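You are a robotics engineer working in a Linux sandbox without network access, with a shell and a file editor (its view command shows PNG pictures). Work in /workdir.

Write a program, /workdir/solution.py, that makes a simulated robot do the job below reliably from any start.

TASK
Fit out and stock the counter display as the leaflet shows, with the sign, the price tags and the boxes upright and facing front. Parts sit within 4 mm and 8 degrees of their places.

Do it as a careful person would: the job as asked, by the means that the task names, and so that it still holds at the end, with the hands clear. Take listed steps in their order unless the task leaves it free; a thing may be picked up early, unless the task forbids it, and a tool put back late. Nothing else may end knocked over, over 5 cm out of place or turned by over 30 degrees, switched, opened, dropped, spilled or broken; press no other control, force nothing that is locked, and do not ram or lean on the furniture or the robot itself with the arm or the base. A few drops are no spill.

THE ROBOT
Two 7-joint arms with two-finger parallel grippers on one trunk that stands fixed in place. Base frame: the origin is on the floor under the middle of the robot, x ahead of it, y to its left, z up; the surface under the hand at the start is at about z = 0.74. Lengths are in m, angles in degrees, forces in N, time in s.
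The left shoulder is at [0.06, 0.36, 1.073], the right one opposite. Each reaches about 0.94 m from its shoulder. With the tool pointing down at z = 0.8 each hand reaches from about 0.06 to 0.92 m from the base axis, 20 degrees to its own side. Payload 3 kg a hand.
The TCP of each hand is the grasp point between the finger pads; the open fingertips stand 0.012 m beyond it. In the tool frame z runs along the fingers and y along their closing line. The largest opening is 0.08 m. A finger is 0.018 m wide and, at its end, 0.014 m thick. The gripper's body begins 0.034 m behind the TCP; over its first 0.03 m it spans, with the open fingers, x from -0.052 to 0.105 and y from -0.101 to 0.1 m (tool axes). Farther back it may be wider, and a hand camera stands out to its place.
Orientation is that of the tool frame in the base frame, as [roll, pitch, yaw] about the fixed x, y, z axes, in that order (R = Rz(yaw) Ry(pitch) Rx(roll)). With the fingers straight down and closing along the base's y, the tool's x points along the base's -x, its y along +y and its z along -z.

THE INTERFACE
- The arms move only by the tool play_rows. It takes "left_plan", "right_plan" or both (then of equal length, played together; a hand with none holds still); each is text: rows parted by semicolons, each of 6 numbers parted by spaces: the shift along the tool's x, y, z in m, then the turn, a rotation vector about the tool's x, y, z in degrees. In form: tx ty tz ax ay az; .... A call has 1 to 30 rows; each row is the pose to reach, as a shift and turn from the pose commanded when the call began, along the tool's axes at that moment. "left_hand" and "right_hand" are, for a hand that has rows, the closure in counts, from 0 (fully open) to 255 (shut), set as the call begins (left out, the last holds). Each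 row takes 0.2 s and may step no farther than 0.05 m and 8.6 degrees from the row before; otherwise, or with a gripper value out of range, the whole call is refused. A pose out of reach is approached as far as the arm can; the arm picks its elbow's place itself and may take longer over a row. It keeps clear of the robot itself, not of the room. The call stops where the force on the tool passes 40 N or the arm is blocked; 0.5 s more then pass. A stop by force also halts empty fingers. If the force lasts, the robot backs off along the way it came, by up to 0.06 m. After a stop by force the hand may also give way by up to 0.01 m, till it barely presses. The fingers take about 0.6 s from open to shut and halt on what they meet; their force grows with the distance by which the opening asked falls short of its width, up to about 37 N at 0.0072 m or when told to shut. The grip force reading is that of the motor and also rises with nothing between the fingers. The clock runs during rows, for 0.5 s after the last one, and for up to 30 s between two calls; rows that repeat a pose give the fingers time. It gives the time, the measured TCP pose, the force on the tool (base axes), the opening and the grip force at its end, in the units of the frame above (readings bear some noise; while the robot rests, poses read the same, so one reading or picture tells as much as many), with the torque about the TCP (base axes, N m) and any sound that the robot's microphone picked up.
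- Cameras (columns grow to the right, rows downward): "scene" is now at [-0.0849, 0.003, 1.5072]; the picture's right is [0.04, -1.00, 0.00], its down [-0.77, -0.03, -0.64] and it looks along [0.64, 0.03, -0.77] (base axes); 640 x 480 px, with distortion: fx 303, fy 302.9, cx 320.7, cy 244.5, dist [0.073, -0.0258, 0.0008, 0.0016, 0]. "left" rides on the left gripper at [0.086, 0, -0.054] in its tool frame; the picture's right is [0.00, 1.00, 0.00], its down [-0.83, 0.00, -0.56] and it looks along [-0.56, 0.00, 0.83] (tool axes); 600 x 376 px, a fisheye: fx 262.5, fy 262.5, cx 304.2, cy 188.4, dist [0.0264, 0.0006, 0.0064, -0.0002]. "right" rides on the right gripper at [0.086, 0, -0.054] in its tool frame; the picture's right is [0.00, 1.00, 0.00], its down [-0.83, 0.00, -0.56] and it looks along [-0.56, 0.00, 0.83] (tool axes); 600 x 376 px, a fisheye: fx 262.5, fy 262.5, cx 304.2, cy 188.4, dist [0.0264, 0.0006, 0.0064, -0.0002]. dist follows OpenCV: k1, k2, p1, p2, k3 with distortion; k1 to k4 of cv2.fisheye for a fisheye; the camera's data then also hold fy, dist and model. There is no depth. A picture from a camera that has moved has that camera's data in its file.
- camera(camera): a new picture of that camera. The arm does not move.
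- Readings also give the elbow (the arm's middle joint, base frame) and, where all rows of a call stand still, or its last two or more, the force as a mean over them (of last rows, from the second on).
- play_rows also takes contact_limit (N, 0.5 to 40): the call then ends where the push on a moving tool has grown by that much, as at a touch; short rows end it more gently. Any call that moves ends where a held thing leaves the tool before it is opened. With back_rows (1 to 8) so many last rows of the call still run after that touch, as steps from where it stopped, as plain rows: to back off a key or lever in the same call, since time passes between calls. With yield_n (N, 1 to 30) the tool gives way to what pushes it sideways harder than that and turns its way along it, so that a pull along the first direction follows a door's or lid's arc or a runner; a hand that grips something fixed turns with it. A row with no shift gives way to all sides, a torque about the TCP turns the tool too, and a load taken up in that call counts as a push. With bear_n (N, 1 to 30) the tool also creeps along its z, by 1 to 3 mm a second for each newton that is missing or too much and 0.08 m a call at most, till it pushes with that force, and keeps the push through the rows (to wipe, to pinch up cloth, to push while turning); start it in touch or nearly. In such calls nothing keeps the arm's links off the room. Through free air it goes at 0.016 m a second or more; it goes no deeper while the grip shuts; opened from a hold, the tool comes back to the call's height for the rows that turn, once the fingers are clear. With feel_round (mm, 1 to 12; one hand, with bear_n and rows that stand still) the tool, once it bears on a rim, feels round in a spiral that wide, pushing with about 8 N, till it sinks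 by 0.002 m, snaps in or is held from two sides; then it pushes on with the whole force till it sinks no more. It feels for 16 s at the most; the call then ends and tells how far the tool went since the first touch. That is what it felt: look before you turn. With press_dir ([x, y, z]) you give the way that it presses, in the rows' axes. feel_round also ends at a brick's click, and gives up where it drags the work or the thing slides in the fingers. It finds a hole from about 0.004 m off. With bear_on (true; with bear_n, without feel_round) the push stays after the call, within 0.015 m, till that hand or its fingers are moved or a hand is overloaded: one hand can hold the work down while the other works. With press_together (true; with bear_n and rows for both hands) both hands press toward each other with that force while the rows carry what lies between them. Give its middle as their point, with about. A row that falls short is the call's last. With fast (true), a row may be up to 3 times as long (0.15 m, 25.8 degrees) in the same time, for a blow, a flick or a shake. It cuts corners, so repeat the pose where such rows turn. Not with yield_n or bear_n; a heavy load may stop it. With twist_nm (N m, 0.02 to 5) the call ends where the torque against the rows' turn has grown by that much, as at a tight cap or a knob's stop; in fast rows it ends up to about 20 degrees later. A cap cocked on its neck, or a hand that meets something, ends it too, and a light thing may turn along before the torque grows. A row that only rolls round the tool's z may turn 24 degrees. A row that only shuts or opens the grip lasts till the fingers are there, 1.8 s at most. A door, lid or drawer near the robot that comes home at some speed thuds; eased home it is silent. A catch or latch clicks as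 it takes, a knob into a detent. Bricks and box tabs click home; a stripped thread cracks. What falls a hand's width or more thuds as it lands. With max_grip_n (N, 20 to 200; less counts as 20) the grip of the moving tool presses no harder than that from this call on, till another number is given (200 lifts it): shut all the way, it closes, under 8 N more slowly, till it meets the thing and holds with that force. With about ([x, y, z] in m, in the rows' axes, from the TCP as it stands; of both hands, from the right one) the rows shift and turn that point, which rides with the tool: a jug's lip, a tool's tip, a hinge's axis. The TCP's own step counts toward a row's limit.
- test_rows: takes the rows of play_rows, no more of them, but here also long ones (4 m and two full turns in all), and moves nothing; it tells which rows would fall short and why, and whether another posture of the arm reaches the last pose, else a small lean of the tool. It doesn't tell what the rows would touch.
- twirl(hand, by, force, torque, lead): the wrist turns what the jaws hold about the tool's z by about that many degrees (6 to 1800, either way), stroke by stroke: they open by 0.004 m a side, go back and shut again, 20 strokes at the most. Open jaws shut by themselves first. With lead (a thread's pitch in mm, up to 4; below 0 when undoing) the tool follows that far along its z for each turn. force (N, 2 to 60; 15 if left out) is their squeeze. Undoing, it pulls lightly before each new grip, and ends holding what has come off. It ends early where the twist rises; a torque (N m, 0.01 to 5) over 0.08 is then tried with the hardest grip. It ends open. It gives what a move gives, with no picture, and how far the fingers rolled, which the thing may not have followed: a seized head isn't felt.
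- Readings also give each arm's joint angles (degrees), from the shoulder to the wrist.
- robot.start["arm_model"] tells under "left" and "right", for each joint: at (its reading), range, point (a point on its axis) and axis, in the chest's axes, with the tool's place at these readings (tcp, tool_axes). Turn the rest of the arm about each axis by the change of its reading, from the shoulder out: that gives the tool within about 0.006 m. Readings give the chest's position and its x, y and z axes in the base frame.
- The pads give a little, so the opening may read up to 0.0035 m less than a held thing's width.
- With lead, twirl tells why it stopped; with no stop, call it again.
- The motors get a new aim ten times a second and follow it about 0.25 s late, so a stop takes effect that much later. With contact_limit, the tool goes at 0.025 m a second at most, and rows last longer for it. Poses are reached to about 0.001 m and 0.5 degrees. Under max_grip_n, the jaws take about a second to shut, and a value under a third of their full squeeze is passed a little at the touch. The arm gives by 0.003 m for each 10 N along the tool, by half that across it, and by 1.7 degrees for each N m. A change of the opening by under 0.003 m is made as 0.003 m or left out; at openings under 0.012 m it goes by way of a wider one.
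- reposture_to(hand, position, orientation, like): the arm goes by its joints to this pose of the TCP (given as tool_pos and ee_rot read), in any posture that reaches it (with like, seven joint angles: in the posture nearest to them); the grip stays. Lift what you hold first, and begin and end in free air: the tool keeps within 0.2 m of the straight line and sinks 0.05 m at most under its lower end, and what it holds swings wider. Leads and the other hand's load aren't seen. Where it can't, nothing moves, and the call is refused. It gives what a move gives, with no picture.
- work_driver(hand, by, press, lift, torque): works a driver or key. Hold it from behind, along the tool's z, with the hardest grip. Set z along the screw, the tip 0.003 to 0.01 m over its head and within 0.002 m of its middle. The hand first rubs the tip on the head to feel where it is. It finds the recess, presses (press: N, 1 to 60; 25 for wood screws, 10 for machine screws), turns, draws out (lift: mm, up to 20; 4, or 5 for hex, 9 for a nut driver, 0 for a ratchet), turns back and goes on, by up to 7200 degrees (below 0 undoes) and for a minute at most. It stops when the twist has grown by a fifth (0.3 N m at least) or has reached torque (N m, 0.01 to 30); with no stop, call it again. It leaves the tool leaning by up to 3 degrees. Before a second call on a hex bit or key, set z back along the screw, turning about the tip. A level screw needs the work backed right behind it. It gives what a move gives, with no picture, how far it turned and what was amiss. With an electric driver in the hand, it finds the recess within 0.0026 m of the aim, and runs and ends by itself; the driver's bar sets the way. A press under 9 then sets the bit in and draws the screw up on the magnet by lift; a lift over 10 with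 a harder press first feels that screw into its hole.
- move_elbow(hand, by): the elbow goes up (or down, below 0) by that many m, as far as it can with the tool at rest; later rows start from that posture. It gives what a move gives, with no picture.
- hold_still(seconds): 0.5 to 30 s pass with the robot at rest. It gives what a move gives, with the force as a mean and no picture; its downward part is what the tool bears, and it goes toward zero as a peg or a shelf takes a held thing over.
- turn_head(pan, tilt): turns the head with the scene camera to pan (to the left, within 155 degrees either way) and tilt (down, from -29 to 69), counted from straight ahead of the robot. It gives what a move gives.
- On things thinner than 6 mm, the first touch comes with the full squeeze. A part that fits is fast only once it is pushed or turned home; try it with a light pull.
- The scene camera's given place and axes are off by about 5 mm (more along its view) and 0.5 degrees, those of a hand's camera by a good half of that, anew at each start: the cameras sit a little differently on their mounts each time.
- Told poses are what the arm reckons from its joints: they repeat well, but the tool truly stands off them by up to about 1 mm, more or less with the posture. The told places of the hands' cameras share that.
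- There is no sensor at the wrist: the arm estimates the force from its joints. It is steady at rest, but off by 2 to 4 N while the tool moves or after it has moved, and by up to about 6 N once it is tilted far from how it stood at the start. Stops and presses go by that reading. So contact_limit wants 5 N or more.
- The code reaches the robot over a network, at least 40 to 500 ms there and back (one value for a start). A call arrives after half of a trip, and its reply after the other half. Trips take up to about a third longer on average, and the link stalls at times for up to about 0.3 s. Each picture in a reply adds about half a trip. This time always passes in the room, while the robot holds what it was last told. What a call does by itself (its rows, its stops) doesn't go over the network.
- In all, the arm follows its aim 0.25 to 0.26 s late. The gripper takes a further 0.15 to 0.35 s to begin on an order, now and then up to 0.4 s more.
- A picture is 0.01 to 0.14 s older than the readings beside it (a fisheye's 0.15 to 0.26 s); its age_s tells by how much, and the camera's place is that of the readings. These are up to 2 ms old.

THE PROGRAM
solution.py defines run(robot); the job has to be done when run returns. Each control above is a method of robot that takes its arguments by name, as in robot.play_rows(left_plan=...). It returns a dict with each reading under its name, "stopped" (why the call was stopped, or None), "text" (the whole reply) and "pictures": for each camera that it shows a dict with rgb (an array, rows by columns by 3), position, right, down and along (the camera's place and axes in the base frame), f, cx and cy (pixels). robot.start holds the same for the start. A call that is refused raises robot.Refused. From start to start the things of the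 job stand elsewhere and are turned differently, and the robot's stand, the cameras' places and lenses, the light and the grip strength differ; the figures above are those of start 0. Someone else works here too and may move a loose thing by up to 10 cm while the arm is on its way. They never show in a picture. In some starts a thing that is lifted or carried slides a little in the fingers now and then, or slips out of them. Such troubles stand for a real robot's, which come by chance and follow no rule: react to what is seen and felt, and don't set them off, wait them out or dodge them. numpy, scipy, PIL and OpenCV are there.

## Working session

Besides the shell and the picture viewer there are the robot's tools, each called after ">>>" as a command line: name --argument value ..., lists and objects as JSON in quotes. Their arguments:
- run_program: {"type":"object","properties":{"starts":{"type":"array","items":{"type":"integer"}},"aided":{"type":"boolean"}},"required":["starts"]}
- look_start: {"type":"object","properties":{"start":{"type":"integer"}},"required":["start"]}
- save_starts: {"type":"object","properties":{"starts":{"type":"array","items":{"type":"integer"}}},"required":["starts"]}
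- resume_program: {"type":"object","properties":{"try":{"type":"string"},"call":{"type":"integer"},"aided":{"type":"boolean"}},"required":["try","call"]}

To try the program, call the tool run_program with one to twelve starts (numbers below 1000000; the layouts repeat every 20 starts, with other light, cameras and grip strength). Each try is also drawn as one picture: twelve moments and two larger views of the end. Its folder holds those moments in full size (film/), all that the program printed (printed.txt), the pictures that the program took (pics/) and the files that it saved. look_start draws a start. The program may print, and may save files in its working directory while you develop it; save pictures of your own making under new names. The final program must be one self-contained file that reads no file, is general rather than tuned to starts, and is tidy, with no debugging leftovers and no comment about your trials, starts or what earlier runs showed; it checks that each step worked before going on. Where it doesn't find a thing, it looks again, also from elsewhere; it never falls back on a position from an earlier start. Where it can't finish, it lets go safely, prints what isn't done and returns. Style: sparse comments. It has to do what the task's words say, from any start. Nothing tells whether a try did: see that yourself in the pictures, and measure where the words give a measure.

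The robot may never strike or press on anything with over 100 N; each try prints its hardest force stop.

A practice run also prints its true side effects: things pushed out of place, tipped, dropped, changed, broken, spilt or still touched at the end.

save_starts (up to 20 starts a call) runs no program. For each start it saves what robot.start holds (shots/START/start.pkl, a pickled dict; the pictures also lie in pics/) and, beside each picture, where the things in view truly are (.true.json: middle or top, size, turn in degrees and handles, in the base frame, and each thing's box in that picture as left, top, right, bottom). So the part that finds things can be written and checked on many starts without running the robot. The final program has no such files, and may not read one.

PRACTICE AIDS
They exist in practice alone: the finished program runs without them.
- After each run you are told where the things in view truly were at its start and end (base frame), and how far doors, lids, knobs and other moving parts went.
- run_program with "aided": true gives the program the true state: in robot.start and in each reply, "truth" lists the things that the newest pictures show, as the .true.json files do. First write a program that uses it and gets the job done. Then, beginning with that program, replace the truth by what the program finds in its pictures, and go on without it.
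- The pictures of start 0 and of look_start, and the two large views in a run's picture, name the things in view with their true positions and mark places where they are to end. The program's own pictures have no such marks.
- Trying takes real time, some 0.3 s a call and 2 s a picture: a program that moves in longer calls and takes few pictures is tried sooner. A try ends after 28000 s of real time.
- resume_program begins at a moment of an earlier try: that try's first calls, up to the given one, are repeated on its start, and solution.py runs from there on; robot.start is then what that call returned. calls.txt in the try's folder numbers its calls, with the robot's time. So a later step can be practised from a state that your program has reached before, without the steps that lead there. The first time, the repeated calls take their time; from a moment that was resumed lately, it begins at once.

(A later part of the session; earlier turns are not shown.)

```bash
cd /workdir; cat src/p1_model.py; cat dev/lib.py; cat dev/resume.py; cat tmp/x4.py
```

```text
"""Fits out and stocks the counter display as its leaflet shows."""
from collections import namedtuple
from contextlib import suppress
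from itertools import chain, cycle, product

import cv2
import numpy as np
from numpy.linalg import inv, norm
from scipy.ndimage import gaussian_filter1d, map_coordinates
from scipy.spatial.transform import Rotation

MM = 0.001
DEG = np.pi / 180
TABLE = 0.74
OPEN, SPAN = 0.08, 0.06
HANDS = ('left', 'right')
RANDOM = np.random.default_rng(0)


# ---------------------------------------------------------------- geometry

def frame(p=(0, 0, 0), R=np.eye(3)):
    T = np.eye(4)
    T[:3, :3], T[:3, 3] = R, p
    return T


def frames(p, R):
    T = np.tile(np.eye(4), (len(R), 1, 1))
    T[:, :3, :3], T[:, :3, 3] = R, p
    return T


def turns(axes, degrees):
    return Rotation.from_euler(axes, np.reshape(degrees, (-1, len(axes))), degrees=True).as_matrix()


def shift(x=0, y=0, z=0):
    return frame((x, y, z))


def turn(axis, degrees):
    i = 'xyz'.index(axis)
    j, k = (i + 1) % 3, (i + 2) % 3
    T = np.eye(4)
    T[j, j] = T[k, k] = np.cos(degrees * DEG)
    T[k, j] = np.sin(degrees * DEG)
    T[j, k] = -T[k, j]
    return T


def nudge(d):
    return frame(d[:3], Rotation.from_rotvec(d[3:6]).as_matrix())


def offset(A, B):
    """Shift and rotation vector that lead from pose A to pose B, in A's axes."""
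    T = inv(A) @ B
    return np.r_[T[:3, 3], Rotation.from_matrix(T[:3, :3]).as_rotvec()]


def differ(A, B, mm, degrees):
    d = offset(A, B)
    return norm(d[:3]) > mm * MM or norm(d[3:]) > degrees * DEG


def blend(A, B, t):
    return A @ nudge(offset(A, B) * t)


def apply(T, P):
    return np.asarray(P) @ T[:3, :3].T + T[:3, 3]


def unit(v):
    return v / (norm(v, axis=-1, keepdims=True) + 1e-12)


def heading(T):
    return np.arctan2(T[1, 0], T[0, 0]) / DEG


def level(T):
    return shift(*T[:3, 3]) @ turn('z', heading(T))


DOWN = turn('y', 180)

# A box, or if round a cylinder along its x axis.
Solid = namedtuple('Solid', 'pose half round', defaults=[False])


def block(x0, x1, y0, y1, z0, z1):
    lo, hi = np.array([x0, y0, z0]) * MM, np.array([x1, y1, z1]) * MM
    return Solid(frame((lo + hi) / 2), abs(hi - lo) / 2)


def placed(T, solids):
    return [s._replace(pose=T @ s.pose) for s in solids]


# ---------------------------------------------------------------- the kit
# A thing's x runs along it, its z up, and its printed front faces -y.

Kind = namedtuple('Kind', 'name form colour half')


def kind(name, form, colour, *size):
    return Kind(name, form, colour, tuple(s * MM / 2 for s in size))


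DIVIDER = kind('divider', 'plate', 'blue', 110, 4, 68)
SIGN = kind('sign', 'plate', 'orange', 200, 3, 150)
TAGS = {c: kind(c + ' tag', 'plate', c, 72, 3, 58) for c in ('yellow', 'green', 'white', 'red')}
BOX = kind('box', 'box', 'yellow', 200, 45, 45)
GREEN, RED, SILVER = (kind(c + ' roll', 'roll', c, 198.5, 46, 46) for c in ('green', 'red', 'silver'))
BEVEL = 3.5 * MM


class Thing:
    def __init__(self, kind, pose):
        self.kind, self.pose = kind, pose
        self.overturned = 0  # the turn about x from this pose to a box's true one, if its top is not up

    @property
    def solid(self):
        return Solid(self.pose, np.array(self.kind.half), self.kind.form == 'roll')

    @property
    def toppled(self):
        return self.kind.form == 'plate' and abs(self.pose[2, 1]) > np.sin(15 * DEG)


def tilt(pose):
    """By how many degrees a pose is rolled about its x."""
    return np.arctan2(pose[2, 1], pose[2, 2]) / DEG


def flips(kind):
    """The turns about the vertical that leave a thing as good as it was."""
    return (0, 180) if kind.form == 'roll' or kind == DIVIDER else (0,)


def tipped(kind, end, degrees):
    """The move that tips a thing up about the foot of its end 1 or -1."""
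    foot = shift(end * kind.half[0], 0, -kind.half[2])
    return foot @ turn('y', end * degrees) @ inv(foot)


# The display's x runs to the right, its y to the back and its z up from the table; in mm.
LOWER, UPPER = (-73.1, 24.8), (74.8, 85.4)
LOWER_TAGS, UPPER_TAGS, SIGN_SLOT = (-145.7, 9.8), (2.2, 70), (147.3, 85)
BAY = 112.5

HOLDERS = [block(-6.2, 6.2, y - 60, y + 60, z, z + 15) for y, z in (LOWER, UPPER)]
HOLDERS += [block(x - 41, x + 41, y - 5.7, y + 5.7, z, z + 15)
            for x in (-BAY, BAY) for y, z in (LOWER_TAGS, UPPER_TAGS)]
HOLDERS += [block(-105, 105, SIGN_SLOT[0] - 5.6, SIGN_SLOT[0] + 5.6, 85, 114.6)]
BASE = [block(-222, 222, -153.5, 153.5, 0, 9.6)]
TIERS = [block(-222, 222, -140, -4, 10, LOWER[1]), block(-222, 222, -4, 153, 10, 70),
         block(-222, 222, 8.1, 153, 70, UPPER[1])]
WALLS = [block(s * 218.5, s * 222, y - 64, y + 64, z, z + 30) for s in (-1, 1) for y, z in (LOWER, UPPER)]
DISPLAY = HOLDERS + BASE + TIERS + WALLS

LEAFLET = Solid(turn('x', -27.5) @ shift(z=0.15), np.array([0.21, 0.005, 0.15]))

Place = namedtuple('Place', 'name kind pose')


def seat_pose(kind, x, y, foot):
    return shift(x * MM, y * MM, (foot - 0.8) * MM + kind.half[2])


def leaflet_steps():
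    """The places of all parts on the display, in the leaflet's order."""
    steps = []

    def add(name, kind, x, y, foot, yaw=0):
        steps.append(Place(name, kind, seat_pose(kind, x, y, foot) @ turn('z', yaw)))

    def pair(name, kind, x, tier, spread):
        add(name + ', back', kind, x, tier[0] + spread, tier[1])
        add(name + ', front', kind, x, tier[0] - spread, tier[1])

    def top_roll(kind, x, tier):
        add(kind.name + ', top', kind, x, tier[0], tier[1] + 34)

    add('upper divider', DIVIDER, 0, *UPPER, yaw=90)
    add('lower divider', DIVIDER, 0, *LOWER, yaw=90)
    add('sign', SIGN, 0, *SIGN_SLOT)
    for colour, x, row in (('yellow', -BAY, UPPER_TAGS), ('green', BAY, UPPER_TAGS),
                           ('white', -BAY, LOWER_TAGS), ('red', BAY, LOWER_TAGS)):
        add(colour + ' tag', TAGS[colour], x, *row)
    pair('box', BOX, -BAY, UPPER, 30.75)
    pair('top box', BOX, -BAY, (UPPER[0], UPPER[1] + 45), 30.75)
    pair(GREEN.name, GREEN, BAY, UPPER, 31)
    top_roll(GREEN, BAY, UPPER)
    pair(RED.name, RED, BAY, LOWER, 31)
    pair(SILVER.name, SILVER, -BAY, LOWER, 31)
    top_roll(RED, BAY, LOWER)
    top_roll(SILVER, -BAY, LOWER)
    return steps


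# ---------------------------------------------------------------- the hand

CAMERA = frame((0.086, 0, -0.054), np.array([[0, 1, 0], [-0.8264, 0, -0.563], [-0.563, 0, 0.8264]]).T)
PALM = [block(-20, 20, -101, 101, -66, -34), block(-31, 31, -103, 103, -110, -66)]
WRIST = [block(20, 113, -16, 16, -110, -45), block(-53, -20, -16, 16, -85, -45),
         block(-26, 26, -103, 103, -155, -110), block(-26, 26, -46, 46, -260, -110),
         block(-38, 38, -37, 37, -260, -110), block(-46, 46, -26, 26, -260, -110)]


def other(hand):
    return HANDS[1 - HANDS.index(hand)]


def fingers(opening):
    y = opening / MM / 2
    return [block(-w, w, s * y, s * (y + thick), z0, z1) for s in (-1, 1)
            for w, thick, z0, z1 in ((9, 14.5, -7, 12), (9, 17.5, -12, -7), (10, 21, -18, -12), (11, 26, -34, -18))]


def pads(opening):
    y = opening / MM / 2
    return [block(-8.4, 8.6, s * (y - 0.2), s * (y + 8.9), -4.8, 11) for s in (-1, 1)]


def hand_solids(opening):
    return fingers(opening) + PALM + WRIST

import sys,pickle,glob,time
for f in sorted(glob.glob('/workdir/src/p*.py')): exec(compile(open(f).read(),f,'exec'))
np.set_printoptions(precision=2,suppress=True,linewidth=170)
def load(f): return pickle.load(open(f,'rb'))
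def tpose(t): return shift(*t['centre'])@turn('z',t['yaw'])
def tool_of(st,h): return frame(st[h+'_tool_pos'],Rotation.from_euler('xyz',st[h+'_ee_rot'],degrees=True).as_matrix())
def hand_of(name): return 'right' if name in('red','green','dr0','dr1','dr2','rackr') else 'left'
def dview(n,name,mounts=None):
    p=load(f'/workdir/data/{n}/{name}.pkl')
    if name=='scene': return View(p)
    h=hand_of(name); return View(p,mounts[h] if mounts else np.eye(4),None,h,p['state'][h+'_opening'])
KN={'header sign':SIGN,'shelf divider':DIVIDER,'mini cling film box':BOX,'mini cling film roll':SILVER,'snack bag roll':RED,**{c+' price tag':k for c,k in TAGS.items()}}
def truth(n): return load(f'/workdir/data/{n}/start.pkl')['truth']
def tdisp(TT):
    t=[t for t in TT if t['name']=='counter display'][0]; T=tpose(t); T[2,3]=TABLE; return T
def draw(v,solids,blockers=(),sc=2,creases=(0,1,2),flip=True,col=(0,0,255),im=None):
    if im is None:
        im=(np.clip(v.rgb*(0.6+0.4*v.usable[...,None])*190,0,255)).astype(np.uint8)[:,:,::-1]
        im=cv2.resize(im,None,fx=sc,fy=sc,interpolation=cv2.INTER_CUBIC)
    for s in solids:
        P=outline(s,v.eye,creases)[0]
        if len(P):
            for u in (v.project(P[~hidden(P,v.eye,blockers)])+0.5)*sc-0.5:
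                if abs(u).max()<5000: cv2.circle(im,(int(round(u[0])),int(round(u[1]))),1,col,-1)
    return np.ascontiguousarray(im[::-1,::-1]) if flip and v.fisheye else im
def tile(ims,cols,out='/workdir/tmp/a.png'):
    h=max(i.shape[0] for i in ims);w=max(i.shape[1] for i in ims)
    M=np.zeros(((len(ims)+cols-1)//cols*h,cols*w,3),np.uint8)
    for k,i in enumerate(ims): M[k//cols*h:k//cols*h+i.shape[0],k%cols*w:k%cols*w+i.shape[1]]=i
    cv2.imwrite(out,M)
def crop(v,solids,P,w=60,h=40,sc=5,more=()):
    im=draw(v,solids,sc=sc,flip=False); im=draw(v,more,sc=sc,flip=False,col=(0,255,0),im=im); u=v.project(np.array([P]))[0]*sc
    im=np.pad(im,((900,900),(900,900),(0,0))); x,y=int(u[0])+900,int(u[1])+900
    return np.ascontiguousarray(im[y-h*sc:y+h*sc,x-w*sc:x+w*sc][::-1,::-1])
def rview(run,n,ev=None):
    p=load(f'{run}/p{n:03d}.pkl'); p['rgb']=cv2.imdecode(p['png'],1); h=p['camera']
    if h=='scene': return View(p)
    st=p['state']
    if h+'_tool_pos' not in st: st=[r for r in load(f'{run}/ev.pkl')[1] if r[0]<=ev['call']][-1][3]
    return View(p,ev['mounts'][h] if ev else np.eye(4),ev['whites'].get(h) if ev else None,h,st[h+'_opening'])
KINDS={k.name:k for k in [DIVIDER,SIGN,BOX,GREEN,RED,SILVER,*TAGS.values()]}
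def evs(run): return load(f'{run}/ev.pkl')[0]
NAMES = {'sign': 'header sign', 'divider': 'shelf divider', 'box': 'mini cling film box', 'silver roll': 'mini cling film roll', 'red roll': 'snack bag roll'}
def true_of(e,pose,lim=0.02):
    name=NAMES.get(e['kind'],e['kind'].replace(' tag',' price tag'))
    c=[t for t in e['truth'] or [] if t['name']==name and norm(np.array(t['centre'])-pose[:3,3])<lim]
    return c[0] if c else None
def world(e,skip=True):
    ths=[Thing(KINDS[k],p) for i,(k,p) in enumerate(e['things']) if not(skip and i==e.get('index'))]
    return placed(e['display'],DISPLAY)+[t.solid for t in ths]
RUNS=sorted(glob.glob('/workdir/runs/01[01]_*'))
import os
def rawview(run,n,mounts,whites,R,call):
    p=load(f"{run}/p{n:03d}.pkl"); p['rgb']=cv2.imdecode(p['png'],1); h=p['camera']; st=p['state']
    if h=='scene': return View(p)
    if h+'_tool_pos' not in st: st=[r for r in R if r[0]<=call][-1][3]
    v=View(p,mounts[h],whites.get(h),h,st[h+'_opening']); v.reading=tool_of(st,h); return v
def recal(run,E,R):
    if not os.path.exists(run+'/recal.pkl'):
        e=E[0]; vs=[rawview(run,n,{h:np.eye(4) for h in HANDS},e['whites'],R,3) for n in range(2,8)]
        f,m=calibrate(vs,e['fit'][0],[Thing(KINDS[k],p).solid for k,p in e['things']]); pickle.dump((f.pose,m),open(run+'/recal.pkl','wb'))
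    return load(run+'/recal.pkl')
def each(whats,form=None,runs=None):
    for run in runs or RUNS:
        E,R=load(run+'/ev.pkl'); old=run.split('/')[-1]<'012'
        if old: disp,mounts=recal(run,E,R)
        for e in E:
            if e['what'] in whats and (form is None or KINDS[e['kind']].form in form):
                if old: e['mounts'],e['display']=mounts,disp
                e['run']=run; e['R']=R; e['E']=E
                yield e,rawview(run,e['pic'],e['mounts'],e['whites'],R,e['call'])
"""python3 dev/resume.py TEST.py RUN:CALL [RUN:CALL ...] -> solution.py that goes on from those moments (practice only)"""
import sys,base64,zlib,subprocess
exec(open('/workdir/dev/lib.py').read())
states=[]
for a in sys.argv[2:]:
    name,call=a.split(':'); call=int(call); run='/workdir/runs/'+name; n=name.split('start')[1]
    E,R=load(run+'/ev.pkl'); e=[e for e in E if e['call']<=call][-1]
    nxt=[x for x in E if x['call']>call]
    if nxt and nxt[0]['what'] in ('grasp','note','post','pre'): e=nxt[0]
    st=load(f'/workdir/shots/{n}/start.pkl'); st={k:v for k,v in st.items()}
    st['pictures']={h:{**p,'rgb':np.full((376,600,3),128,np.uint8)} for h,p in st['pictures'].items() if h!='scene'}
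    rd={}
    for r in R:
        if r[0]<=call: rd.update(r[3])
    first=[x for x in E if x['what']=='grasp'][0]
    states.append(dict(start=st,t=rd['t'],reading=rd,display=e['display'],mounts=e['mounts'],whites=e['whites'],things=e['things'],first=first['things'],place=[x['place'] for x in E if x['what']=='grasp' and x['call']<=call][-1],tool=rd['left_tool_pos']+rd['right_tool_pos']))
blob=base64.b64encode(zlib.compress(pickle.dumps(states))).decode()
subprocess.run(['/workdir/build.sh','dev'])
open('/workdir/solution.py','a').write('''

import base64, zlib
STATES = pickle.loads(zlib.decompress(base64.b64decode(%r)))
KINDS = {k.name: k for k in [DIVIDER, SIGN, BOX, GREEN, RED, SILVER, *TAGS.values()]}
def restore(robot):
    s = min(STATES, key=lambda s: abs(s['t'] - robot.start['t']) + 100 * norm(np.array(s['tool']) - (robot.start['left_tool_pos'] + robot.start['right_tool_pos'])))
    robot.start = {**s['start'], **s['reading'], **{k: v for k, v in robot.start.items() if k != 'pictures'}, 'arm_model': s['start']['arm_model'], 'chest position': s['start']['chest position'], 'chest axes': s['start']['chest axes']}
    job = Job(robot); room = job.room; job.body.mounts, job.body.whites, room.display = s['mounts'], s['whites'], s['display']
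    room.things = [Thing(KINDS[k], p) for k, p in s['things']]
    room.rack = [x for k, p in s['first'] if KINDS[k].form == 'plate' for x in holder(Thing(KINDS[k], p))]
    job.emptied = [Thing(KINDS[k], p) for k, p in s['first'] if not any(norm(t.pose[:3, 3] - p[:3, 3]) < 0.01 for t in room.things)]
    for place in job.steps:
        if place.name == s['place']: break
        job.done[place.name] = min((t for t in room.things if t.kind == place.kind), key=lambda t: norm((t.pose - room.display @ place.pose)[:3, 3]))
    return job, s
def place_of(job, name): return [p for p in job.steps if p.name == name][0]
def true_err(job, name):
    p = place_of(job, name); return vs_truth(p.kind, job.room.display @ p.pose)
'''%blob+open(sys.argv[1]).read()+'''
def run(robot):
    try: spy = Spy(robot); job, s = restore(spy); test(job, s, spy)
    except Exception: log(traceback.format_exc()); print(traceback.format_exc()[-900:])
    pickle.dump((EV, REC), open('ev.pkl', 'wb'))
''')
def turn_over(job, box, roll):
    room = job.room; spot = box.pose.copy(); room.orient = lambda *a: None
    box.overturned = roll; place = Place('spot', BOX, inv(room.display) @ spot)
    job.emptied.append(Thing(BOX, spot)); job.failed = []
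    job.move(place); job.move(place)
    del room.orient
    log('TURNED', roll, vs_truth(BOX, spot)); room.confirm(box, HANDS, 0)
def test(job, s, spy):
    body, room = job.body, job.room
    if s['place'].startswith('silver'):
        job.fulfil(place_of(job, 'silver roll, back')); log(true_err(job, 'silver roll, back')); return
    job.fulfil(place_of(job, 'box, back')); log(true_err(job, 'box, back'))
    for name, roll in (('box, front', 90), ('top box, back', -90), ('top box, front', 180)):
        turn_over(job, job.stock(BOX)[0], roll)
        job.fulfil(place_of(job, name)); log(true_err(job, name))
```

```bash
cd /workdir; cat src/p2_vision.py
```

```text
# ---------------------------------------------------------------- pictures

def ramp(x, zero, one):
    return np.clip((x - zero) / (one - zero), 0, 1)


def white_point(rgb):
    """The colour of the bright grey surfaces in a picture."""
    px = rgb[::3, ::3].reshape(-1, 3).astype(float)
    px = px[(px.max(1) > 60) & (px.max(1) < 245)]
    tint = np.ones(3)
    for limit in (0.35, 0.2, 0.12):
        q = px / tint
        grey = px[1 - q.min(1) / q.max(1) < limit]
        if len(grey) < 50:
            return np.full(3, 170.0)
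        grey = grey[grey.sum(1) >= np.median(grey.sum(1))]
        tint = np.median(grey / grey.mean(1, keepdims=True), 0)
    return tint * np.percentile(grey.mean(1), 70)


# Hue from and to in degrees, and the saturations at which the colour begins and is sure.
HUES = {'red': (-15, 20, 0.25, 0.42), 'orange': (27, 41.5, 0.72, 0.85), 'yellow': (41, 60, 0.3, 0.45),
        'green': (72, 165, 0.22, 0.38), 'blue': (200, 245, 0.25, 0.42), 'wood': (22, 40, 0.18, 0.32)}


class View:
    """A picture with its camera."""

    def __init__(self, picture, mount=np.eye(4), white=None, hand=None, opening=None):
        self.hand, self.opening = hand, opening
        u, _, v = np.linalg.svd(np.array([picture['right'], picture['down'], picture['along']], float).T)
        self.told = frame(picture['position'], u @ v)
        self.pose, self.tool = self.told @ mount, self.told @ inv(CAMERA)
        self.focal = np.array([picture['f'], picture.get('fy', picture['f'])])
        self.centre = np.array([picture['cx'], picture['cy']])
        self.dist = np.array(picture['dist'], float)
        self.fisheye = picture['model'] == 'fisheye'
        self.white = white_point(picture['rgb']) if white is None else white
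        self.rgb = cv2.GaussianBlur((picture['rgb'] / self.white).astype(np.float32), (0, 0), 0.6)
        self.hsv = cv2.cvtColor(self.rgb, cv2.COLOR_RGB2HSV)
        self.masks = {}
        self.usable = np.zeros(self.rgb.shape[:2], np.uint8)
        self.usable[3:-3, 3:-3] = 1
        if self.fisheye:
            rows, cols = np.indices(self.usable.shape)
            self.usable[np.hypot(cols - self.centre[0], rows - self.centre[1]) > 1.06 * self.focal[0]] = 0
        self.in_frame = self.usable.copy()
        if hand:
            self.cover(placed(self.tool, fingers(opening) + PALM))

    @property
    def eye(self):
        return self.pose[:3, 3]

    def project(self, P):
        q = (P - self.eye) @ self.pose[:3, :3]
        k = self.dist
        if self.fisheye:
            r = np.hypot(q[..., 0], q[..., 1]) + 1e-12
            t = np.arctan2(r, q[..., 2])
            xy = q[..., :2] * (t * np.polyval([*k[::-1], 1], np.minimum(t * t, 2.5)) / r)[..., None]
        else:
            x, y = np.moveaxis(q[..., :2] / np.maximum(q[..., 2:], 1e-3), -1, 0)
            r2 = np.minimum(x * x + y * y, 2.5)
            grow = np.polyval([k[4], k[1], k[0], 1], r2)
            xy = np.stack([x * grow + 2 * k[2] * x * y + k[3] * (r2 + 2 * x * x),
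                           y * grow + 2 * k[3] * x * y + k[2] * (r2 + 2 * y * y)], -1)
        return xy * self.focal + self.centre

    def cover(self, solids, margin=2.5 * MM):
        """Marks the pixels that these solids fill as unusable."""
        corners = np.array(list(product((-1, 0, 1), repeat=3)))
        for s in solids:
            size = s.half + margin
            pieces = int(size.max() / 0.008) + 1
            along = np.eye(3)[size.argmax()] * size / pieces
            for k in range(1 - pieces, pieces, 2):
                uv = self.project(apply(s.pose, corners * (size - along * (pieces - 1)) + k * along))
                cv2.fillConvexPoly(self.usable, cv2.convexHull(uv.clip(-2000, 2000).round().astype(np.int32)), 0)

    def sample(self, image, uv):
        return map_coordinates(image, [uv[..., 1], uv[..., 0]], order=1)

    def colours_at(self, P):
        return [self.sample(self.rgb[..., c], self.project(P)) + 0.03 for c in range(3)]

    def shows(self, P, solids=(), mask=None):
        mask = np.float32(self.usable if mask is None else mask)
        return (self.sample(mask, self.project(P)) > 0.99) & ~hidden(P, self.eye, solids)

    def colour(self, name):
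        """How surely each pixel has this colour, from 0 to 1."""
        if name not in self.masks:
            self.masks[name] = self.classify(name)
        return self.masks[name]

    def classify(self, name):
        hue, sat, value = np.moveaxis(self.hsv, -1, 0)
        if name == 'dark':
            return ramp(value / (cv2.morphologyEx(value, cv2.MORPH_CLOSE, np.ones((21, 21))) + 0.02), 0.75, 0.5)
        if name == 'print':
            return ramp(cv2.blur(abs(value - cv2.blur(value, (3, 3))), (5, 5)), 0.006, 0.016)
        if name == 'text':
            return np.minimum(4 * cv2.blur(self.colour('dark') * ramp(sat, 0.35, 0.2), (9, 9)), 1)
        if name in ('white', 'silver'):
            return np.maximum(ramp(sat, 0.27, 0.15) * ramp(value, 0.25, 0.4), self.colour('blue'))
        first, last, faint, strong = HUES[name]
        hue = (hue + 60) % 360 - 60
        found = ramp(hue, first - 2, first + 2) * ramp(hue, last + 2, last - 2) * ramp(sat, faint, strong)
        if name == 'wood':
            found = found * ramp(sat, 0.88, 0.78)
        return found * ramp(value, 0.08, 0.16)


def hidden(P, eye, solids):
    """Which of the points lie behind one of the solids."""
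    out = np.zeros(len(P), bool)
    for s in solids:
        back = inv(s.pose)
        p, half = apply(back, P), s.half - 0.4 * MM
        d = apply(back, eye) - p + 1e-12
        a, b = (-half - p) / d, (half - p) / d
        enter, leave = np.minimum(a, b).max(1).clip(0, 1), np.maximum(a, b).min(1).clip(0, 1)
        hit = enter < leave
        if s.round:
            t = np.clip(-(p * d)[:, 1:].sum(1) / (d * d)[:, 1:].sum(1), enter, leave)
            hit &= norm((p + t[:, None] * d)[:, 1:], axis=1) < half[1]
        out |= hit
    return out


# ---------------------------------------------------------------- fitting models to edges

def outline(solid, eye, creases=()):
    """Points on a solid's outline and on its creases along these axes, with their tangents and outward normals."""
    e, half, axes = apply(inv(solid.pose), eye), solid.half, np.eye(3)
    step = max(norm(np.maximum(abs(e) - half, 0)) / 70, 0.7 * MM)
    parts = []

    def line(middle, axis, normal):
        n = max(int(2 * half[axis] / step), 2)
        along = np.linspace(-1, 1, n) * max(half[axis] - 0.6 * step, 0.2 * half[axis])
        parts.append([middle + np.outer(along, axes[axis]), np.tile(axes[axis], (n, 1)), np.tile(normal, (n, 1))])

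    def radial(angle):
        return np.stack([0 * angle, np.cos(angle), np.sin(angle)], -1)

    if solid.round:
        facing, span = np.arctan2(e[2], e[1]), np.arccos(min(half[1] / norm(e[1:]), 1))
        out = radial(np.arange(-np.pi, np.pi, step / half[1]))
        for s in (-1, 1):
            line(half[1] * radial(facing + s * span), 0, radial(facing + s * span))
            rim = s * (half[0] - BEVEL) * axes[0] + (half[1] - BEVEL) * out
            outward, endward = ((e - rim) * out).sum(1), s * (e - rim)[:, 0]
            if 0 <= endward[0] < 0.3 * norm(e[1:]):  # an end face seen at a graze is too dim to count
                endward[:] = -1e-6
            normal = unit(abs(endward)[:, None] * out + abs(outward)[:, None] * s * axes[0])
            parts.append([x[outward * endward < 0] for x in (rim + BEVEL * normal, np.cross(axes[0], out), normal)])
    else:
        for a, sb, sc in product(range(3), (-1, 1), (-1, 1)):
            b, c = (a + 1) % 3, (a + 2) % 3
            faces = int(sb * e[b] > half[b]) + int(sc * e[c] > half[c])
            normal = sb * axes[b] + sc * axes[c]
            if faces == 1 or (faces == 2 and a in creases):
                line(normal * half, a, normal)
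    if not parts:
        return np.zeros((3, 0, 3))
    P, tangent, normal = (np.concatenate(x) for x in zip(*parts))
    return apply(solid.pose, P), tangent @ solid.pose[:3, :3].T, normal @ solid.pose[:3, :3].T


# Model points; the pixels they move outward per metre; the pixels to the edge found; its weight.
Edges = namedtuple('Edges', 'P slope miss weight')


def find_edges(view, solids, blockers, reach, style, creases=(), mask=None):
    """Seeks the solids' outline within reach pixels. The style is 'dark', 'light' or the solids' colour."""
    P, tangent, normal = (np.concatenate(x) for x in zip(*[outline(s, view.eye, creases) for s in solids]))
    # A white plate's top may merge with what lies behind it, but never with the duller faces under it.
    lit = (style == 'white') & (normal[:, 2] > 0.5) & (P[:, 2] < view.eye[2] - 0.05)
    normal[lit, 2] = 0
    uv = view.project(P)
    jac = np.stack([(view.project(P + 1e-5 * a) - uv) / 1e-5 for a in np.eye(3)], -1)
    along = np.einsum('nij,nj->ni', jac, tangent)
    across = unit(along)[:, ::-1] * [1, -1]
    slope = np.einsum('ni,nij->nj', across, jac)
    side = np.where((slope * normal).sum(1, keepdims=True) < 0, -1, 1)
    keep = view.shows(P, blockers, mask) & (norm(along, axis=1) > 0.3 * norm(slope, axis=1))
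    P, uv, lit, across, slope = P[keep], uv[keep], lit[keep], (across * side)[keep], (slope * side)[keep]
    if not len(P):
        return Edges(P, slope, np.zeros(0), np.zeros(0))

    s = np.arange(-reach - 1.5, reach + 1.51, 0.25)
    probes = uv[:, None] + s[:, None] * across[:, None]
    r, g, b = (gaussian_filter1d(view.sample(view.rgb[..., c], probes), 2, order=1) * 4 for c in range(3))
    light, trust = (r + g + b) / 3, np.ones(r.shape)
    if style in ('dark', 'light'):
        strength = light if style == 'dark' else abs(light)
    else:
        strength = np.sqrt((r - g) ** 2 + ((r + g) / 2 - b) ** 2 + (0.6 * light) ** 2)
        trust = ramp(gaussian_filter1d(view.sample(view.colour(style), probes), 5, order=1) * 4, 0.08, 0.02)
        trust[lit] *= light[lit] < 0
    left, mid, right = strength[:, 4:-6], strength[:, 5:-5], strength[:, 6:-4]
    peaks = np.where((mid >= left) & (mid > right), mid * trust[:, 5:-5], 0)
    best = np.arange(len(P)), (peaks * np.exp(-0.5 * (s[5:-5] / reach) ** 2)).argmax(1)
    bend = np.minimum(left[best] - 2 * mid[best] + right[best], -1e-9)
    miss = s[5:-5][best[1]] + 0.25 * np.clip(0.5 * (left[best] - right[best]) / bend, -1, 1)
    return Edges(P, slope, miss, ramp(peaks[best], 0.015, 0.06))


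def leverage(edges, T):
    """How the edge points move in the picture with a small shift and turn of frame T."""
    return np.c_[edges.slope @ T[:3, :3], np.cross(edges.P - T[:3, 3], edges.slope) @ T[:3, :3]]


def robust_step(J, miss, weight, sigma, drift, scale):
    """A Gauss-Newton step that heeds the prior, from which the values have drifted so far."""
    step = np.zeros(len(sigma))
    for width in (3 * scale, 1.5 * scale, scale, scale):
        w = weight / (1 + ((miss - J @ step) / width) ** 2) ** 2 / 1.5 ** 2
        H = J.T @ (J * w[:, None]) + np.diag(sigma ** -2.0)
        step = np.linalg.solve(H, J.T @ (w * miss) - drift / sigma ** 2)
    return step


def spread(x, y, z, roll, pitch, yaw):
    return np.maximum([x * MM, y * MM, z * MM, roll * DEG, pitch * DEG, yaw * DEG], 1e-6)


# The pose; the share of the visible outline that met an edge; how many points did; that share at the ends.
Fit = namedtuple('Fit', 'pose support count ends')


def fit_pose(edges_at, start, sigma, reaches):
    pose, sigma, fringe = start, np.r_[sigma, 0.4], 0.0
    for reach in reaches:
        edges = edges_at(pose, reach)
        J = np.c_[leverage(edges, pose), np.ones(len(edges.P))]
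        drift = np.r_[offset(start, pose), 0]
        step = robust_step(J, edges.miss, edges.weight, sigma, drift, reach / 2.5)
        pose, fringe = pose @ nudge(step), step[6]
    met = (abs(edges.miss - J @ step) < 1.0) & (edges.weight > 0.3)
    ends = abs(unit(edges.slope) @ pose[:3, 0]) > 0.4
    return Fit(pose, met.sum() / max(len(met), 1), met.sum(), (met[ends].sum() + 1) / (ends.sum() + 1))


def join(edge_sets):
    return Edges(*(np.concatenate(x) for x in zip(*edge_sets)))


def fit_thing(views, thing, blockers, sigma, reaches=(5, 4, 3, 2, 2)):
    creases = {BOX: (0, 1, 2), TAGS['white']: (0,)}.get(thing.kind, ())

    def edges_at(pose, reach):
        solid = thing.solid._replace(pose=pose)
        return join([find_edges(v, [solid], blockers, reach, thing.kind.colour, creases) for v in views])
    return fit_pose(edges_at, thing.pose, sigma, reaches)


def refit(views, thing, blockers, sigma, starts):
    """The best of the fits from the thing's pose and from the other starts, which are given in its frame."""
    fits = [fit_thing(views, Thing(thing.kind, thing.pose @ T), blockers, sigma) for T in (np.eye(4), *starts)]
    return max(fits, key=lambda fit: fit.support + 0.01 * (fit is fits[0]))


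def display_edges(view, pose, blockers, reach):
    blockers = placed(pose, DISPLAY) + blockers
    return join([find_edges(view, placed(pose, HOLDERS + BASE), blockers, reach, 'dark'),
                 find_edges(view, placed(pose, TIERS + WALLS), blockers, reach, 'light')])


def fit_display(view, pose, blockers, focus):
    """The display's pose in this picture, judged mostly by its edges near the point focus."""
    def edges_at(T, reach):
        edges = display_edges(view, T, blockers, reach)
        return edges._replace(weight=edges.weight * (1 + 5 * ramp(norm(edges.P - focus, axis=1), 0.09, 0.04)))
    return fit_pose(edges_at, pose, spread(1.5, 1.5, 0.4, 0, 0, 0.2), (5, 3, 2, 1.5))


def pad_edges(view, tool, reach):
    return find_edges(view, placed(tool, pads(view.opening)), [], reach, 'dark', mask=view.in_frame)


def rough_mount(views):
    """About how far a hand camera is shifted on its mount, judged by the finger pads alone."""
    def match(view, d):
        view.pose = view.told @ frame(d)
        edges = pad_edges(view, view.tool, 4)
        return np.mean(edges.weight * ramp(abs(edges.miss), 4, 0))
    return max(RANDOM.normal(size=(200, 3)) * [3, 3, 4] * MM, key=lambda d: sum(match(view, d) for view in views))


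def calibrate(views, pose, blockers):
    """Fits the display's pose and the hand cameras' mounts to the display's and the finger pads' edges."""
    sigma = np.r_[spread(30, 30, 0.2, 0, 0, 5), np.tile(spread(2.5, 2.5, 4, 0.3, 0.3, 0.3), 2),
                  np.full(3 * len(views), 0.5 * MM), 0.4]
    x = np.zeros(len(sigma))
    x[6:9], x[12:15] = (rough_mount([view for view in views if view.hand == hand]) for hand in HANDS)
    for reach in (10, 7, 5, 3, 2, 1.5, 1.5):
        rows, found = [], []
        for n, view in enumerate(views):
            m, own = 6 + 6 * HANDS.index(view.hand), 18 + 3 * n
            view.pose = frame(x[own:own + 3]) @ view.told @ nudge(x[m:m + 6])
            seen = display_edges(view, pose @ nudge(x), blockers, reach)
            tips = pad_edges(view, frame(x[own:own + 3]) @ view.tool, min(1.5 * reach, 5))
            edges, k = join([seen, tips]), len(seen.P)
            J = np.zeros((len(edges.P), len(x)))
            J[:, m:m + 6], J[:, -1] = -leverage(edges, view.pose), 1
            J[:k, :6], J[:k, own:own + 3] = leverage(seen, pose @ nudge(x)), -seen.slope
            rows.append(J)
            found.append(edges)
        J, edges = np.concatenate(rows), join(found)
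        step = robust_step(J, edges.miss, edges.weight, sigma, x, reach / 2.5)
        x[:-1] += step[:-1]
    met = (abs(edges.miss - J @ step) < 1.0) & (edges.weight > 0.3)
    mounts = {hand: nudge(x[6 + 6 * i:]) for i, hand in enumerate(HANDS)}
    return Fit(pose @ nudge(x), met.mean(), met.sum(), 1), mounts


# ---------------------------------------------------------------- prints and held things

def detail(image, blur):
    return cv2.GaussianBlur(image, (0, 0), blur) - cv2.GaussianBlur(image, (0, 0), 2.5 * blur)


def faces_backward(view, plate, blockers):
    """Whether the picture shows that the plate's printed front is on its +y side."""
    a, b, c = np.array(plate.kind.half) / MM
    eye = apply(inv(plate.pose), view.eye)
    face = apply(plate.pose, grid(np.linspace(-0.7, 0.7, 40) * a, [np.sign(eye[1]) * b], np.linspace(-0.2, 0.65, 20) * c))
    if abs(eye[1]) - b * MM < 0.15 * norm(eye) or view.shows(face, blockers).mean() < 0.9:
        return False
    red, green, blue = (layer.reshape(40, -1) for layer in view.colours_at(face))
    printed = abs(detail(np.log(red + green + (3 if plate.kind == SIGN else 1) * blue), 0.8)).mean()
    return printed > 0.022 if eye[1] > 0 else printed < 0.013


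STRIPE = np.array(list(product(np.linspace(-0.7, 0.7, 30), [-1], np.linspace(0.55, 0.85, 6)))) * BOX.half


def stripe_seen(view, pose, blockers):
    """Whether a box at this pose shows the teal stripe along the top of its front: 1, -1, or 0 if out of sight."""
    eye, band = apply(inv(pose), view.eye), apply(pose, STRIPE)
    if -eye[1] - BOX.half[1] < 0.25 * norm(eye) or view.shows(band, blockers).mean() < 0.9:
        return 0
    red, green, _ = view.colours_at(band)
    return np.sign(np.median(green / red) - 0.96)


def fit_held_plate(view, kind, grip, sigma):
    """Fits a plate that is seen edge-on between the fingers; its sides tell only its sideways place."""
    hand, side = placed(view.tool, fingers(view.opening) + PALM), view.tool[:3, 1]

    def edges_at(T, reach):
        edges = find_edges(view, [Thing(kind, T @ inv(grip)).solid], hand, reach, kind.colour, mask=view.in_frame)
        across = abs(unit(edges.slope) @ side) > 0.7
        slope = np.where(across[:, None], np.outer(edges.slope @ side, side), edges.slope)
        return edges._replace(slope=slope, weight=edges.weight * np.where(across, 0.3, 1))
    return inv(fit_pose(edges_at, view.tool, sigma, (14, 9, 5, 3, 2)).pose @ inv(grip)) @ view.tool


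def slide(before, after, kind, grip):
    """How a held box or roll has moved in the tool's frame between two pictures, and how well its print matched."""
    a, b, c = np.array(kind.half) / MM
    ends = grid((-a, a), *[np.arange(-0.8 * b, 0.8 * b, 1.2)] * 2)
    top = grid(np.arange(3 - a, a - 3, 1.2), np.arange(-0.65 * b, 0.65 * b, 1.2), [c])
    if kind.form == 'roll':
        top[:, 2] = np.sqrt(top[:, 2] ** 2 - top[:, 1] ** 2)
    held = Thing(kind, inv(grip) @ turn('x', np.arctan2(grip[1, 2], -grip[2, 2]) / DEG))
    P = apply(held.pose, np.r_[ends[norm(ends[:, 1:], axis=1) < 0.8 * b * MM], top])
    P = P[before.shows(apply(before.tool, P), placed(before.tool, [held.solid])) & (P[:, 0] > -0.015)]

    def print_at(view, blur, Q):
        red, green, blue = np.moveaxis(view.rgb.clip(0.03, 1.1), -1, 0)
        layers = np.log(red + green + blue), 3 * (red - green) / (red + green + blue)
        uv = view.project(apply(view.tool, Q))
        return np.concatenate([view.sample(np.tanh(4 * detail(layer, blur)), uv) for layer in layers], -1)

    best = np.array([0, 4, 0])
    for blur, count, size in ((6, 2500, 1), (4, 1000, 0.6), (3, 400, 0.25), (1.5, 300, 0.1), (1.5, 200, 0.03)):
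        interest = abs(print_at(before, blur, P)).reshape(2, -1).sum(0) + 0.05
        Q = P[RANDOM.choice(len(P), 400, p=interest / interest.sum())]
        X = np.r_[[best, 0 * best], best + RANDOM.normal(size=(count, 3)) * size * [5, 7, 5]]
        moves = np.array([nudge([x * MM, 0, z * MM, 0, pitch * DEG, 0]) for x, z, pitch in X])
        match = unit(print_at(after, blur, Q @ moves[:, :3, :3].transpose(0, 2, 1) + moves[:, None, :3, 3]))
        match = match @ unit(print_at(before, blur, Q))
        k = (match - 0.01 * norm(X, axis=1)).argmax()
        best = X[k]
    return moves[k], match[k]


# ---------------------------------------------------------------- searching by colour

def sweep(view, probes, centre, extent, cell, yaws):
    """Scores level poses about centre by probes of (image, points that should be lit in it); best first."""
    n = int(extent / cell)
    pad = int(max(norm(points[:, :2], axis=1).max() for _, points in probes) / cell) + 1
    ticks = np.arange(-n - pad, n + pad + 1) * cell
    x, y = np.meshgrid(centre[0] + ticks, centre[1] + ticks, indexing='ij')
    score, pixels = np.ones((len(yaws), 2 * n + 1, 2 * n + 1), np.float32), {}
    for image, points in probes:
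        image, layers = np.float32(np.where(view.usable, image, 0.3)), {}
        for z in set(points[:, 2]):
            if z not in pixels:
                pixels[z] = view.project(np.dstack([x, y, np.full(x.shape, centre[2] + z)])).astype(np.float32)
            layers[z] = cv2.remap(image, pixels[z], None, cv2.INTER_LINEAR, borderValue=0.3)
        for plane, yaw in zip(score, yaws):
            cells = np.round(apply(turn('z', yaw), points)[:, :2] / cell).astype(int) + pad
            total = np.zeros_like(plane)
            for (i, j), z in zip(cells, points[:, 2]):
                total += layers[z][i:i + 2 * n + 1, j:j + 2 * n + 1]
            plane *= total / len(points)
    score = np.array([cv2.GaussianBlur(plane, (0, 0), 0.7) for plane in score])
    best, which, found = score.max(0), score.argmax(0), []
    x, y = x[pad:-pad, pad:-pad], y[pad:-pad, pad:-pad]
    length = norm(probes[0][1][:, :2], axis=1).max()
    while len(found) < 8 and best.max() > 0.15:
        p = np.unravel_index(best.argmax(), best.shape)
        pose = shift(x[p], y[p], centre[2]) @ turn('z', yaws[which[p]])
        found.append((best[p], pose))
        local = abs(np.dstack([x - x[p], y - y[p]]) @ pose[:2, :2])
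        best[(local[..., 0] < 1.7 * length) & (local[..., 1] < 0.035)] = 0
    return found


def grid(xs, ys, zs):
    return np.array(list(product(xs, ys, zs)), float) * MM


def both(values):
    return [s * v for v in values for s in (-1, 1)]


def spot_display(view, near=None):
    """Likely poses of the display, from its dark holders on light tiers."""
    dark = view.colour('dark')
    bars = [apply(s.pose, np.outer(np.linspace(-0.8, 0.8, 7), s.half * (s.half == s.half.max())) + s.half * [0, 0, 0.6])
            for s in HOLDERS]
    floors = [grid(both([25, 70, 120, 170, 205]), [y - 45, y - 25, y + 25, y + 45], [z]) for y, z in (LOWER, UPPER)]
    probes = [(dark, np.concatenate(bars).round(4)), (view.colour('white') * (1 - dark), np.concatenate(floors))]
    if near is None:
        return sweep(view, probes, (0.65, 0, TABLE), 0.45, 4 * MM, np.arange(0, 360, 3))
    return sweep(view, probes, near[:3, 3], 0.05, 2 * MM, heading(near) + np.arange(-6, 6.1, 1))


def colour_probes(view, kind, gap):
    """What a thing of this kind should look like, gap mm inside and outside its outline."""
    a, b, c = np.array(kind.half) / MM
    own, along = view.colour(kind.colour), np.linspace(gap - a, a - gap, 9)
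    if kind.form == 'plate':
        face = grid(along, [0], [c - 1.5 * gap, c / 2, 0])
        around = np.r_[grid(both([a + gap]), [0], [0, c / 2, c - gap]), grid(along[1::2], [0], [c + 3 * gap])]
        if kind in (SIGN, DIVIDER):
            return [(own, face), (1 - own, around)]
        wood = np.maximum(view.colour('wood'), view.colour('orange'))
        rim = np.r_[grid(along, [0], [c]), grid(both([a - 1.5]), [0], [0, c / 2])]
        board = grid(along[::2], both([16]), [-c])
        return [(cv2.dilate(own, np.ones((2, 2))), rim), (1 - wood, face), (wood, around[:6]), (np.maximum(wood, 0.4), np.r_[around[6:], board])]
    if kind.form == 'box':
        around = np.r_[grid(along[::2], both([b + 12]), [c]), grid(both([a + 2 * gap]), [-12, 0, 12], [c])]
        return [(own, grid(along, [gap - b, 0, b - gap], [c])), (1 - 0.7 * own, around)]
    inside = grid(both([15, 45, 75, a - gap] if kind == SILVER else [60, 75, a - gap]), [gap + 2 - b, 0, b - gap - 2], [8])
    around = np.r_[grid(along[::2], both([b + gap + 3]), [0]), grid(both([a + 2 * gap]), [-10, 0, 10], [18])]
    if kind == SILVER:
        return [(own, inside), (0.6 + 0.4 * view.colour('print'), inside), (np.maximum(view.colour('wood'), 0.7 - 0.7 * own), around)]
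    return [(own, inside), (1 - own, around)]


def footing(kind):
    """Height of a thing's middle in the rack or on a tray."""
    return TABLE + kind.half[2] + (10 * MM if kind.form == 'plate' else 3.8 * MM)


def spot(view, kind, centre, extent, cell):
    """Likely poses of things of this kind that stand at the height of centre, best first."""
    return sweep(view, colour_probes(view, kind, 1.5 * cell / MM), centre, extent, cell, np.arange(0, 180, 3))


def spot_fallen(views, kind, origin, ceiling):
    """Likely poses, at any tilt, of a plate that fell from origin and whose lowest point lies under ceiling."""
    a, _, c = np.array(kind.half) / MM
    row, column = np.linspace(-0.8, 0.8, 5) * a, np.linspace(-0.6, 0.6, 3) * c
    parts = (np.r_[grid(row, [0], both([c - 2])), grid(both([a - 2]), [0], column)], grid(row, [0], [-0.75 * c]),
             grid(row / 3, [0], [0.15 * c]), grid(row, [0], both([c + 6])), grid(both([a + 6]), [0], column))

    def poses(X):
        R = turns('yxz', X[:, 3:])
        return level(origin) @ frames(X[:, :3] * MM + np.outer(abs(R[:, 2]) @ kind.half + TABLE - origin[2, 3], [0, 0, 1]), R)

    def score(view, T):
        own = np.where(view.usable, cv2.dilate(view.colour(kind.colour), np.ones((2, 2))), 0.3)
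        uv = [view.project(P @ T[:, :3, :3].transpose(0, 2, 1) + T[:, None, :3, 3]) for P in parts]
        rim, foot, middle, over, beside = (view.sample(own, p).mean(1) for p in uv)
        text = view.sample(view.colour('text'), uv[2]).mean(1)
        front = (((view.eye - T[:, :3, 3]) * T[:, :3, 1]).sum(1) < 0) & (kind in TAGS.values())
        return (np.prod(0.1 + np.array([rim, foot, np.where(front, text, middle * (1 - text))]), 0)
                * np.sqrt((1.1 - over) * (1.1 - beside)))

    low, high = np.array([[-400, -400, 0, -25, -130, -70], [400, 400, (ceiling - TABLE) / MM, 25, 130, 70]])
    X = RANDOM.uniform(low, high, (60000, 6))
    X[:, [0, 1, 3, 5]] = RANDOM.normal(size=(len(X), 4)) * [35, 50, 5, 15]
    for size in (1, 0.7, 0.5, 0.3, 0.2):
        X = X[np.argsort(-np.prod([score(view, poses(X)) for view in views], 0))]
        distinct = np.unique(np.round(X[:, [0, 1, 4]] / 25), axis=0, return_index=True)[1]
        best = X[np.sort(distinct)[:int(100 * size)]]
        X = np.repeat(best, 80, 0)
        X = np.r_[best, (X + RANDOM.normal(size=X.shape) * size * [6, 6, 5, 4, 10, 5]).clip(low, high)]
    return poses(best[:8])


def holder(thing):
    """The slotted holder round a standing plate's foot."""
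    a, _, c = np.array(thing.kind.half) / MM
    return placed(thing.pose, [block(-a - 5, a + 5, -5.7, 5.7, -c - 1, (30 if thing.kind == SIGN else 15) - c)])


def spot_leaflet(view):
    """The leaflet on its stand: a leaning printed sheet, brighter than what lies behind it."""
    busy = view.colour('print')
    paper = ramp(cv2.dilate(view.hsv[..., 2], np.ones((3, 3))), 0.75, 0.95) * view.colour('white')
    sheet = grid(np.linspace(-190, 190, 9), [0], np.linspace(-120, 120, 7))
    rim, around = (np.r_[grid(np.linspace(-200, 200, 9), [0], [149 + k]), grid(both([210 + k]), [0], [0, 60, 120])]
                   for k in (-10, 22))
    probes = [(image, apply(LEAFLET.pose, P).round(3)) for image, P in ((busy, sheet), (paper, rim), (1 - busy, around))]
    return sweep(view, probes, (0.85, 0, TABLE), 0.8, 6 * MM, np.arange(-135, -44, 3))
```

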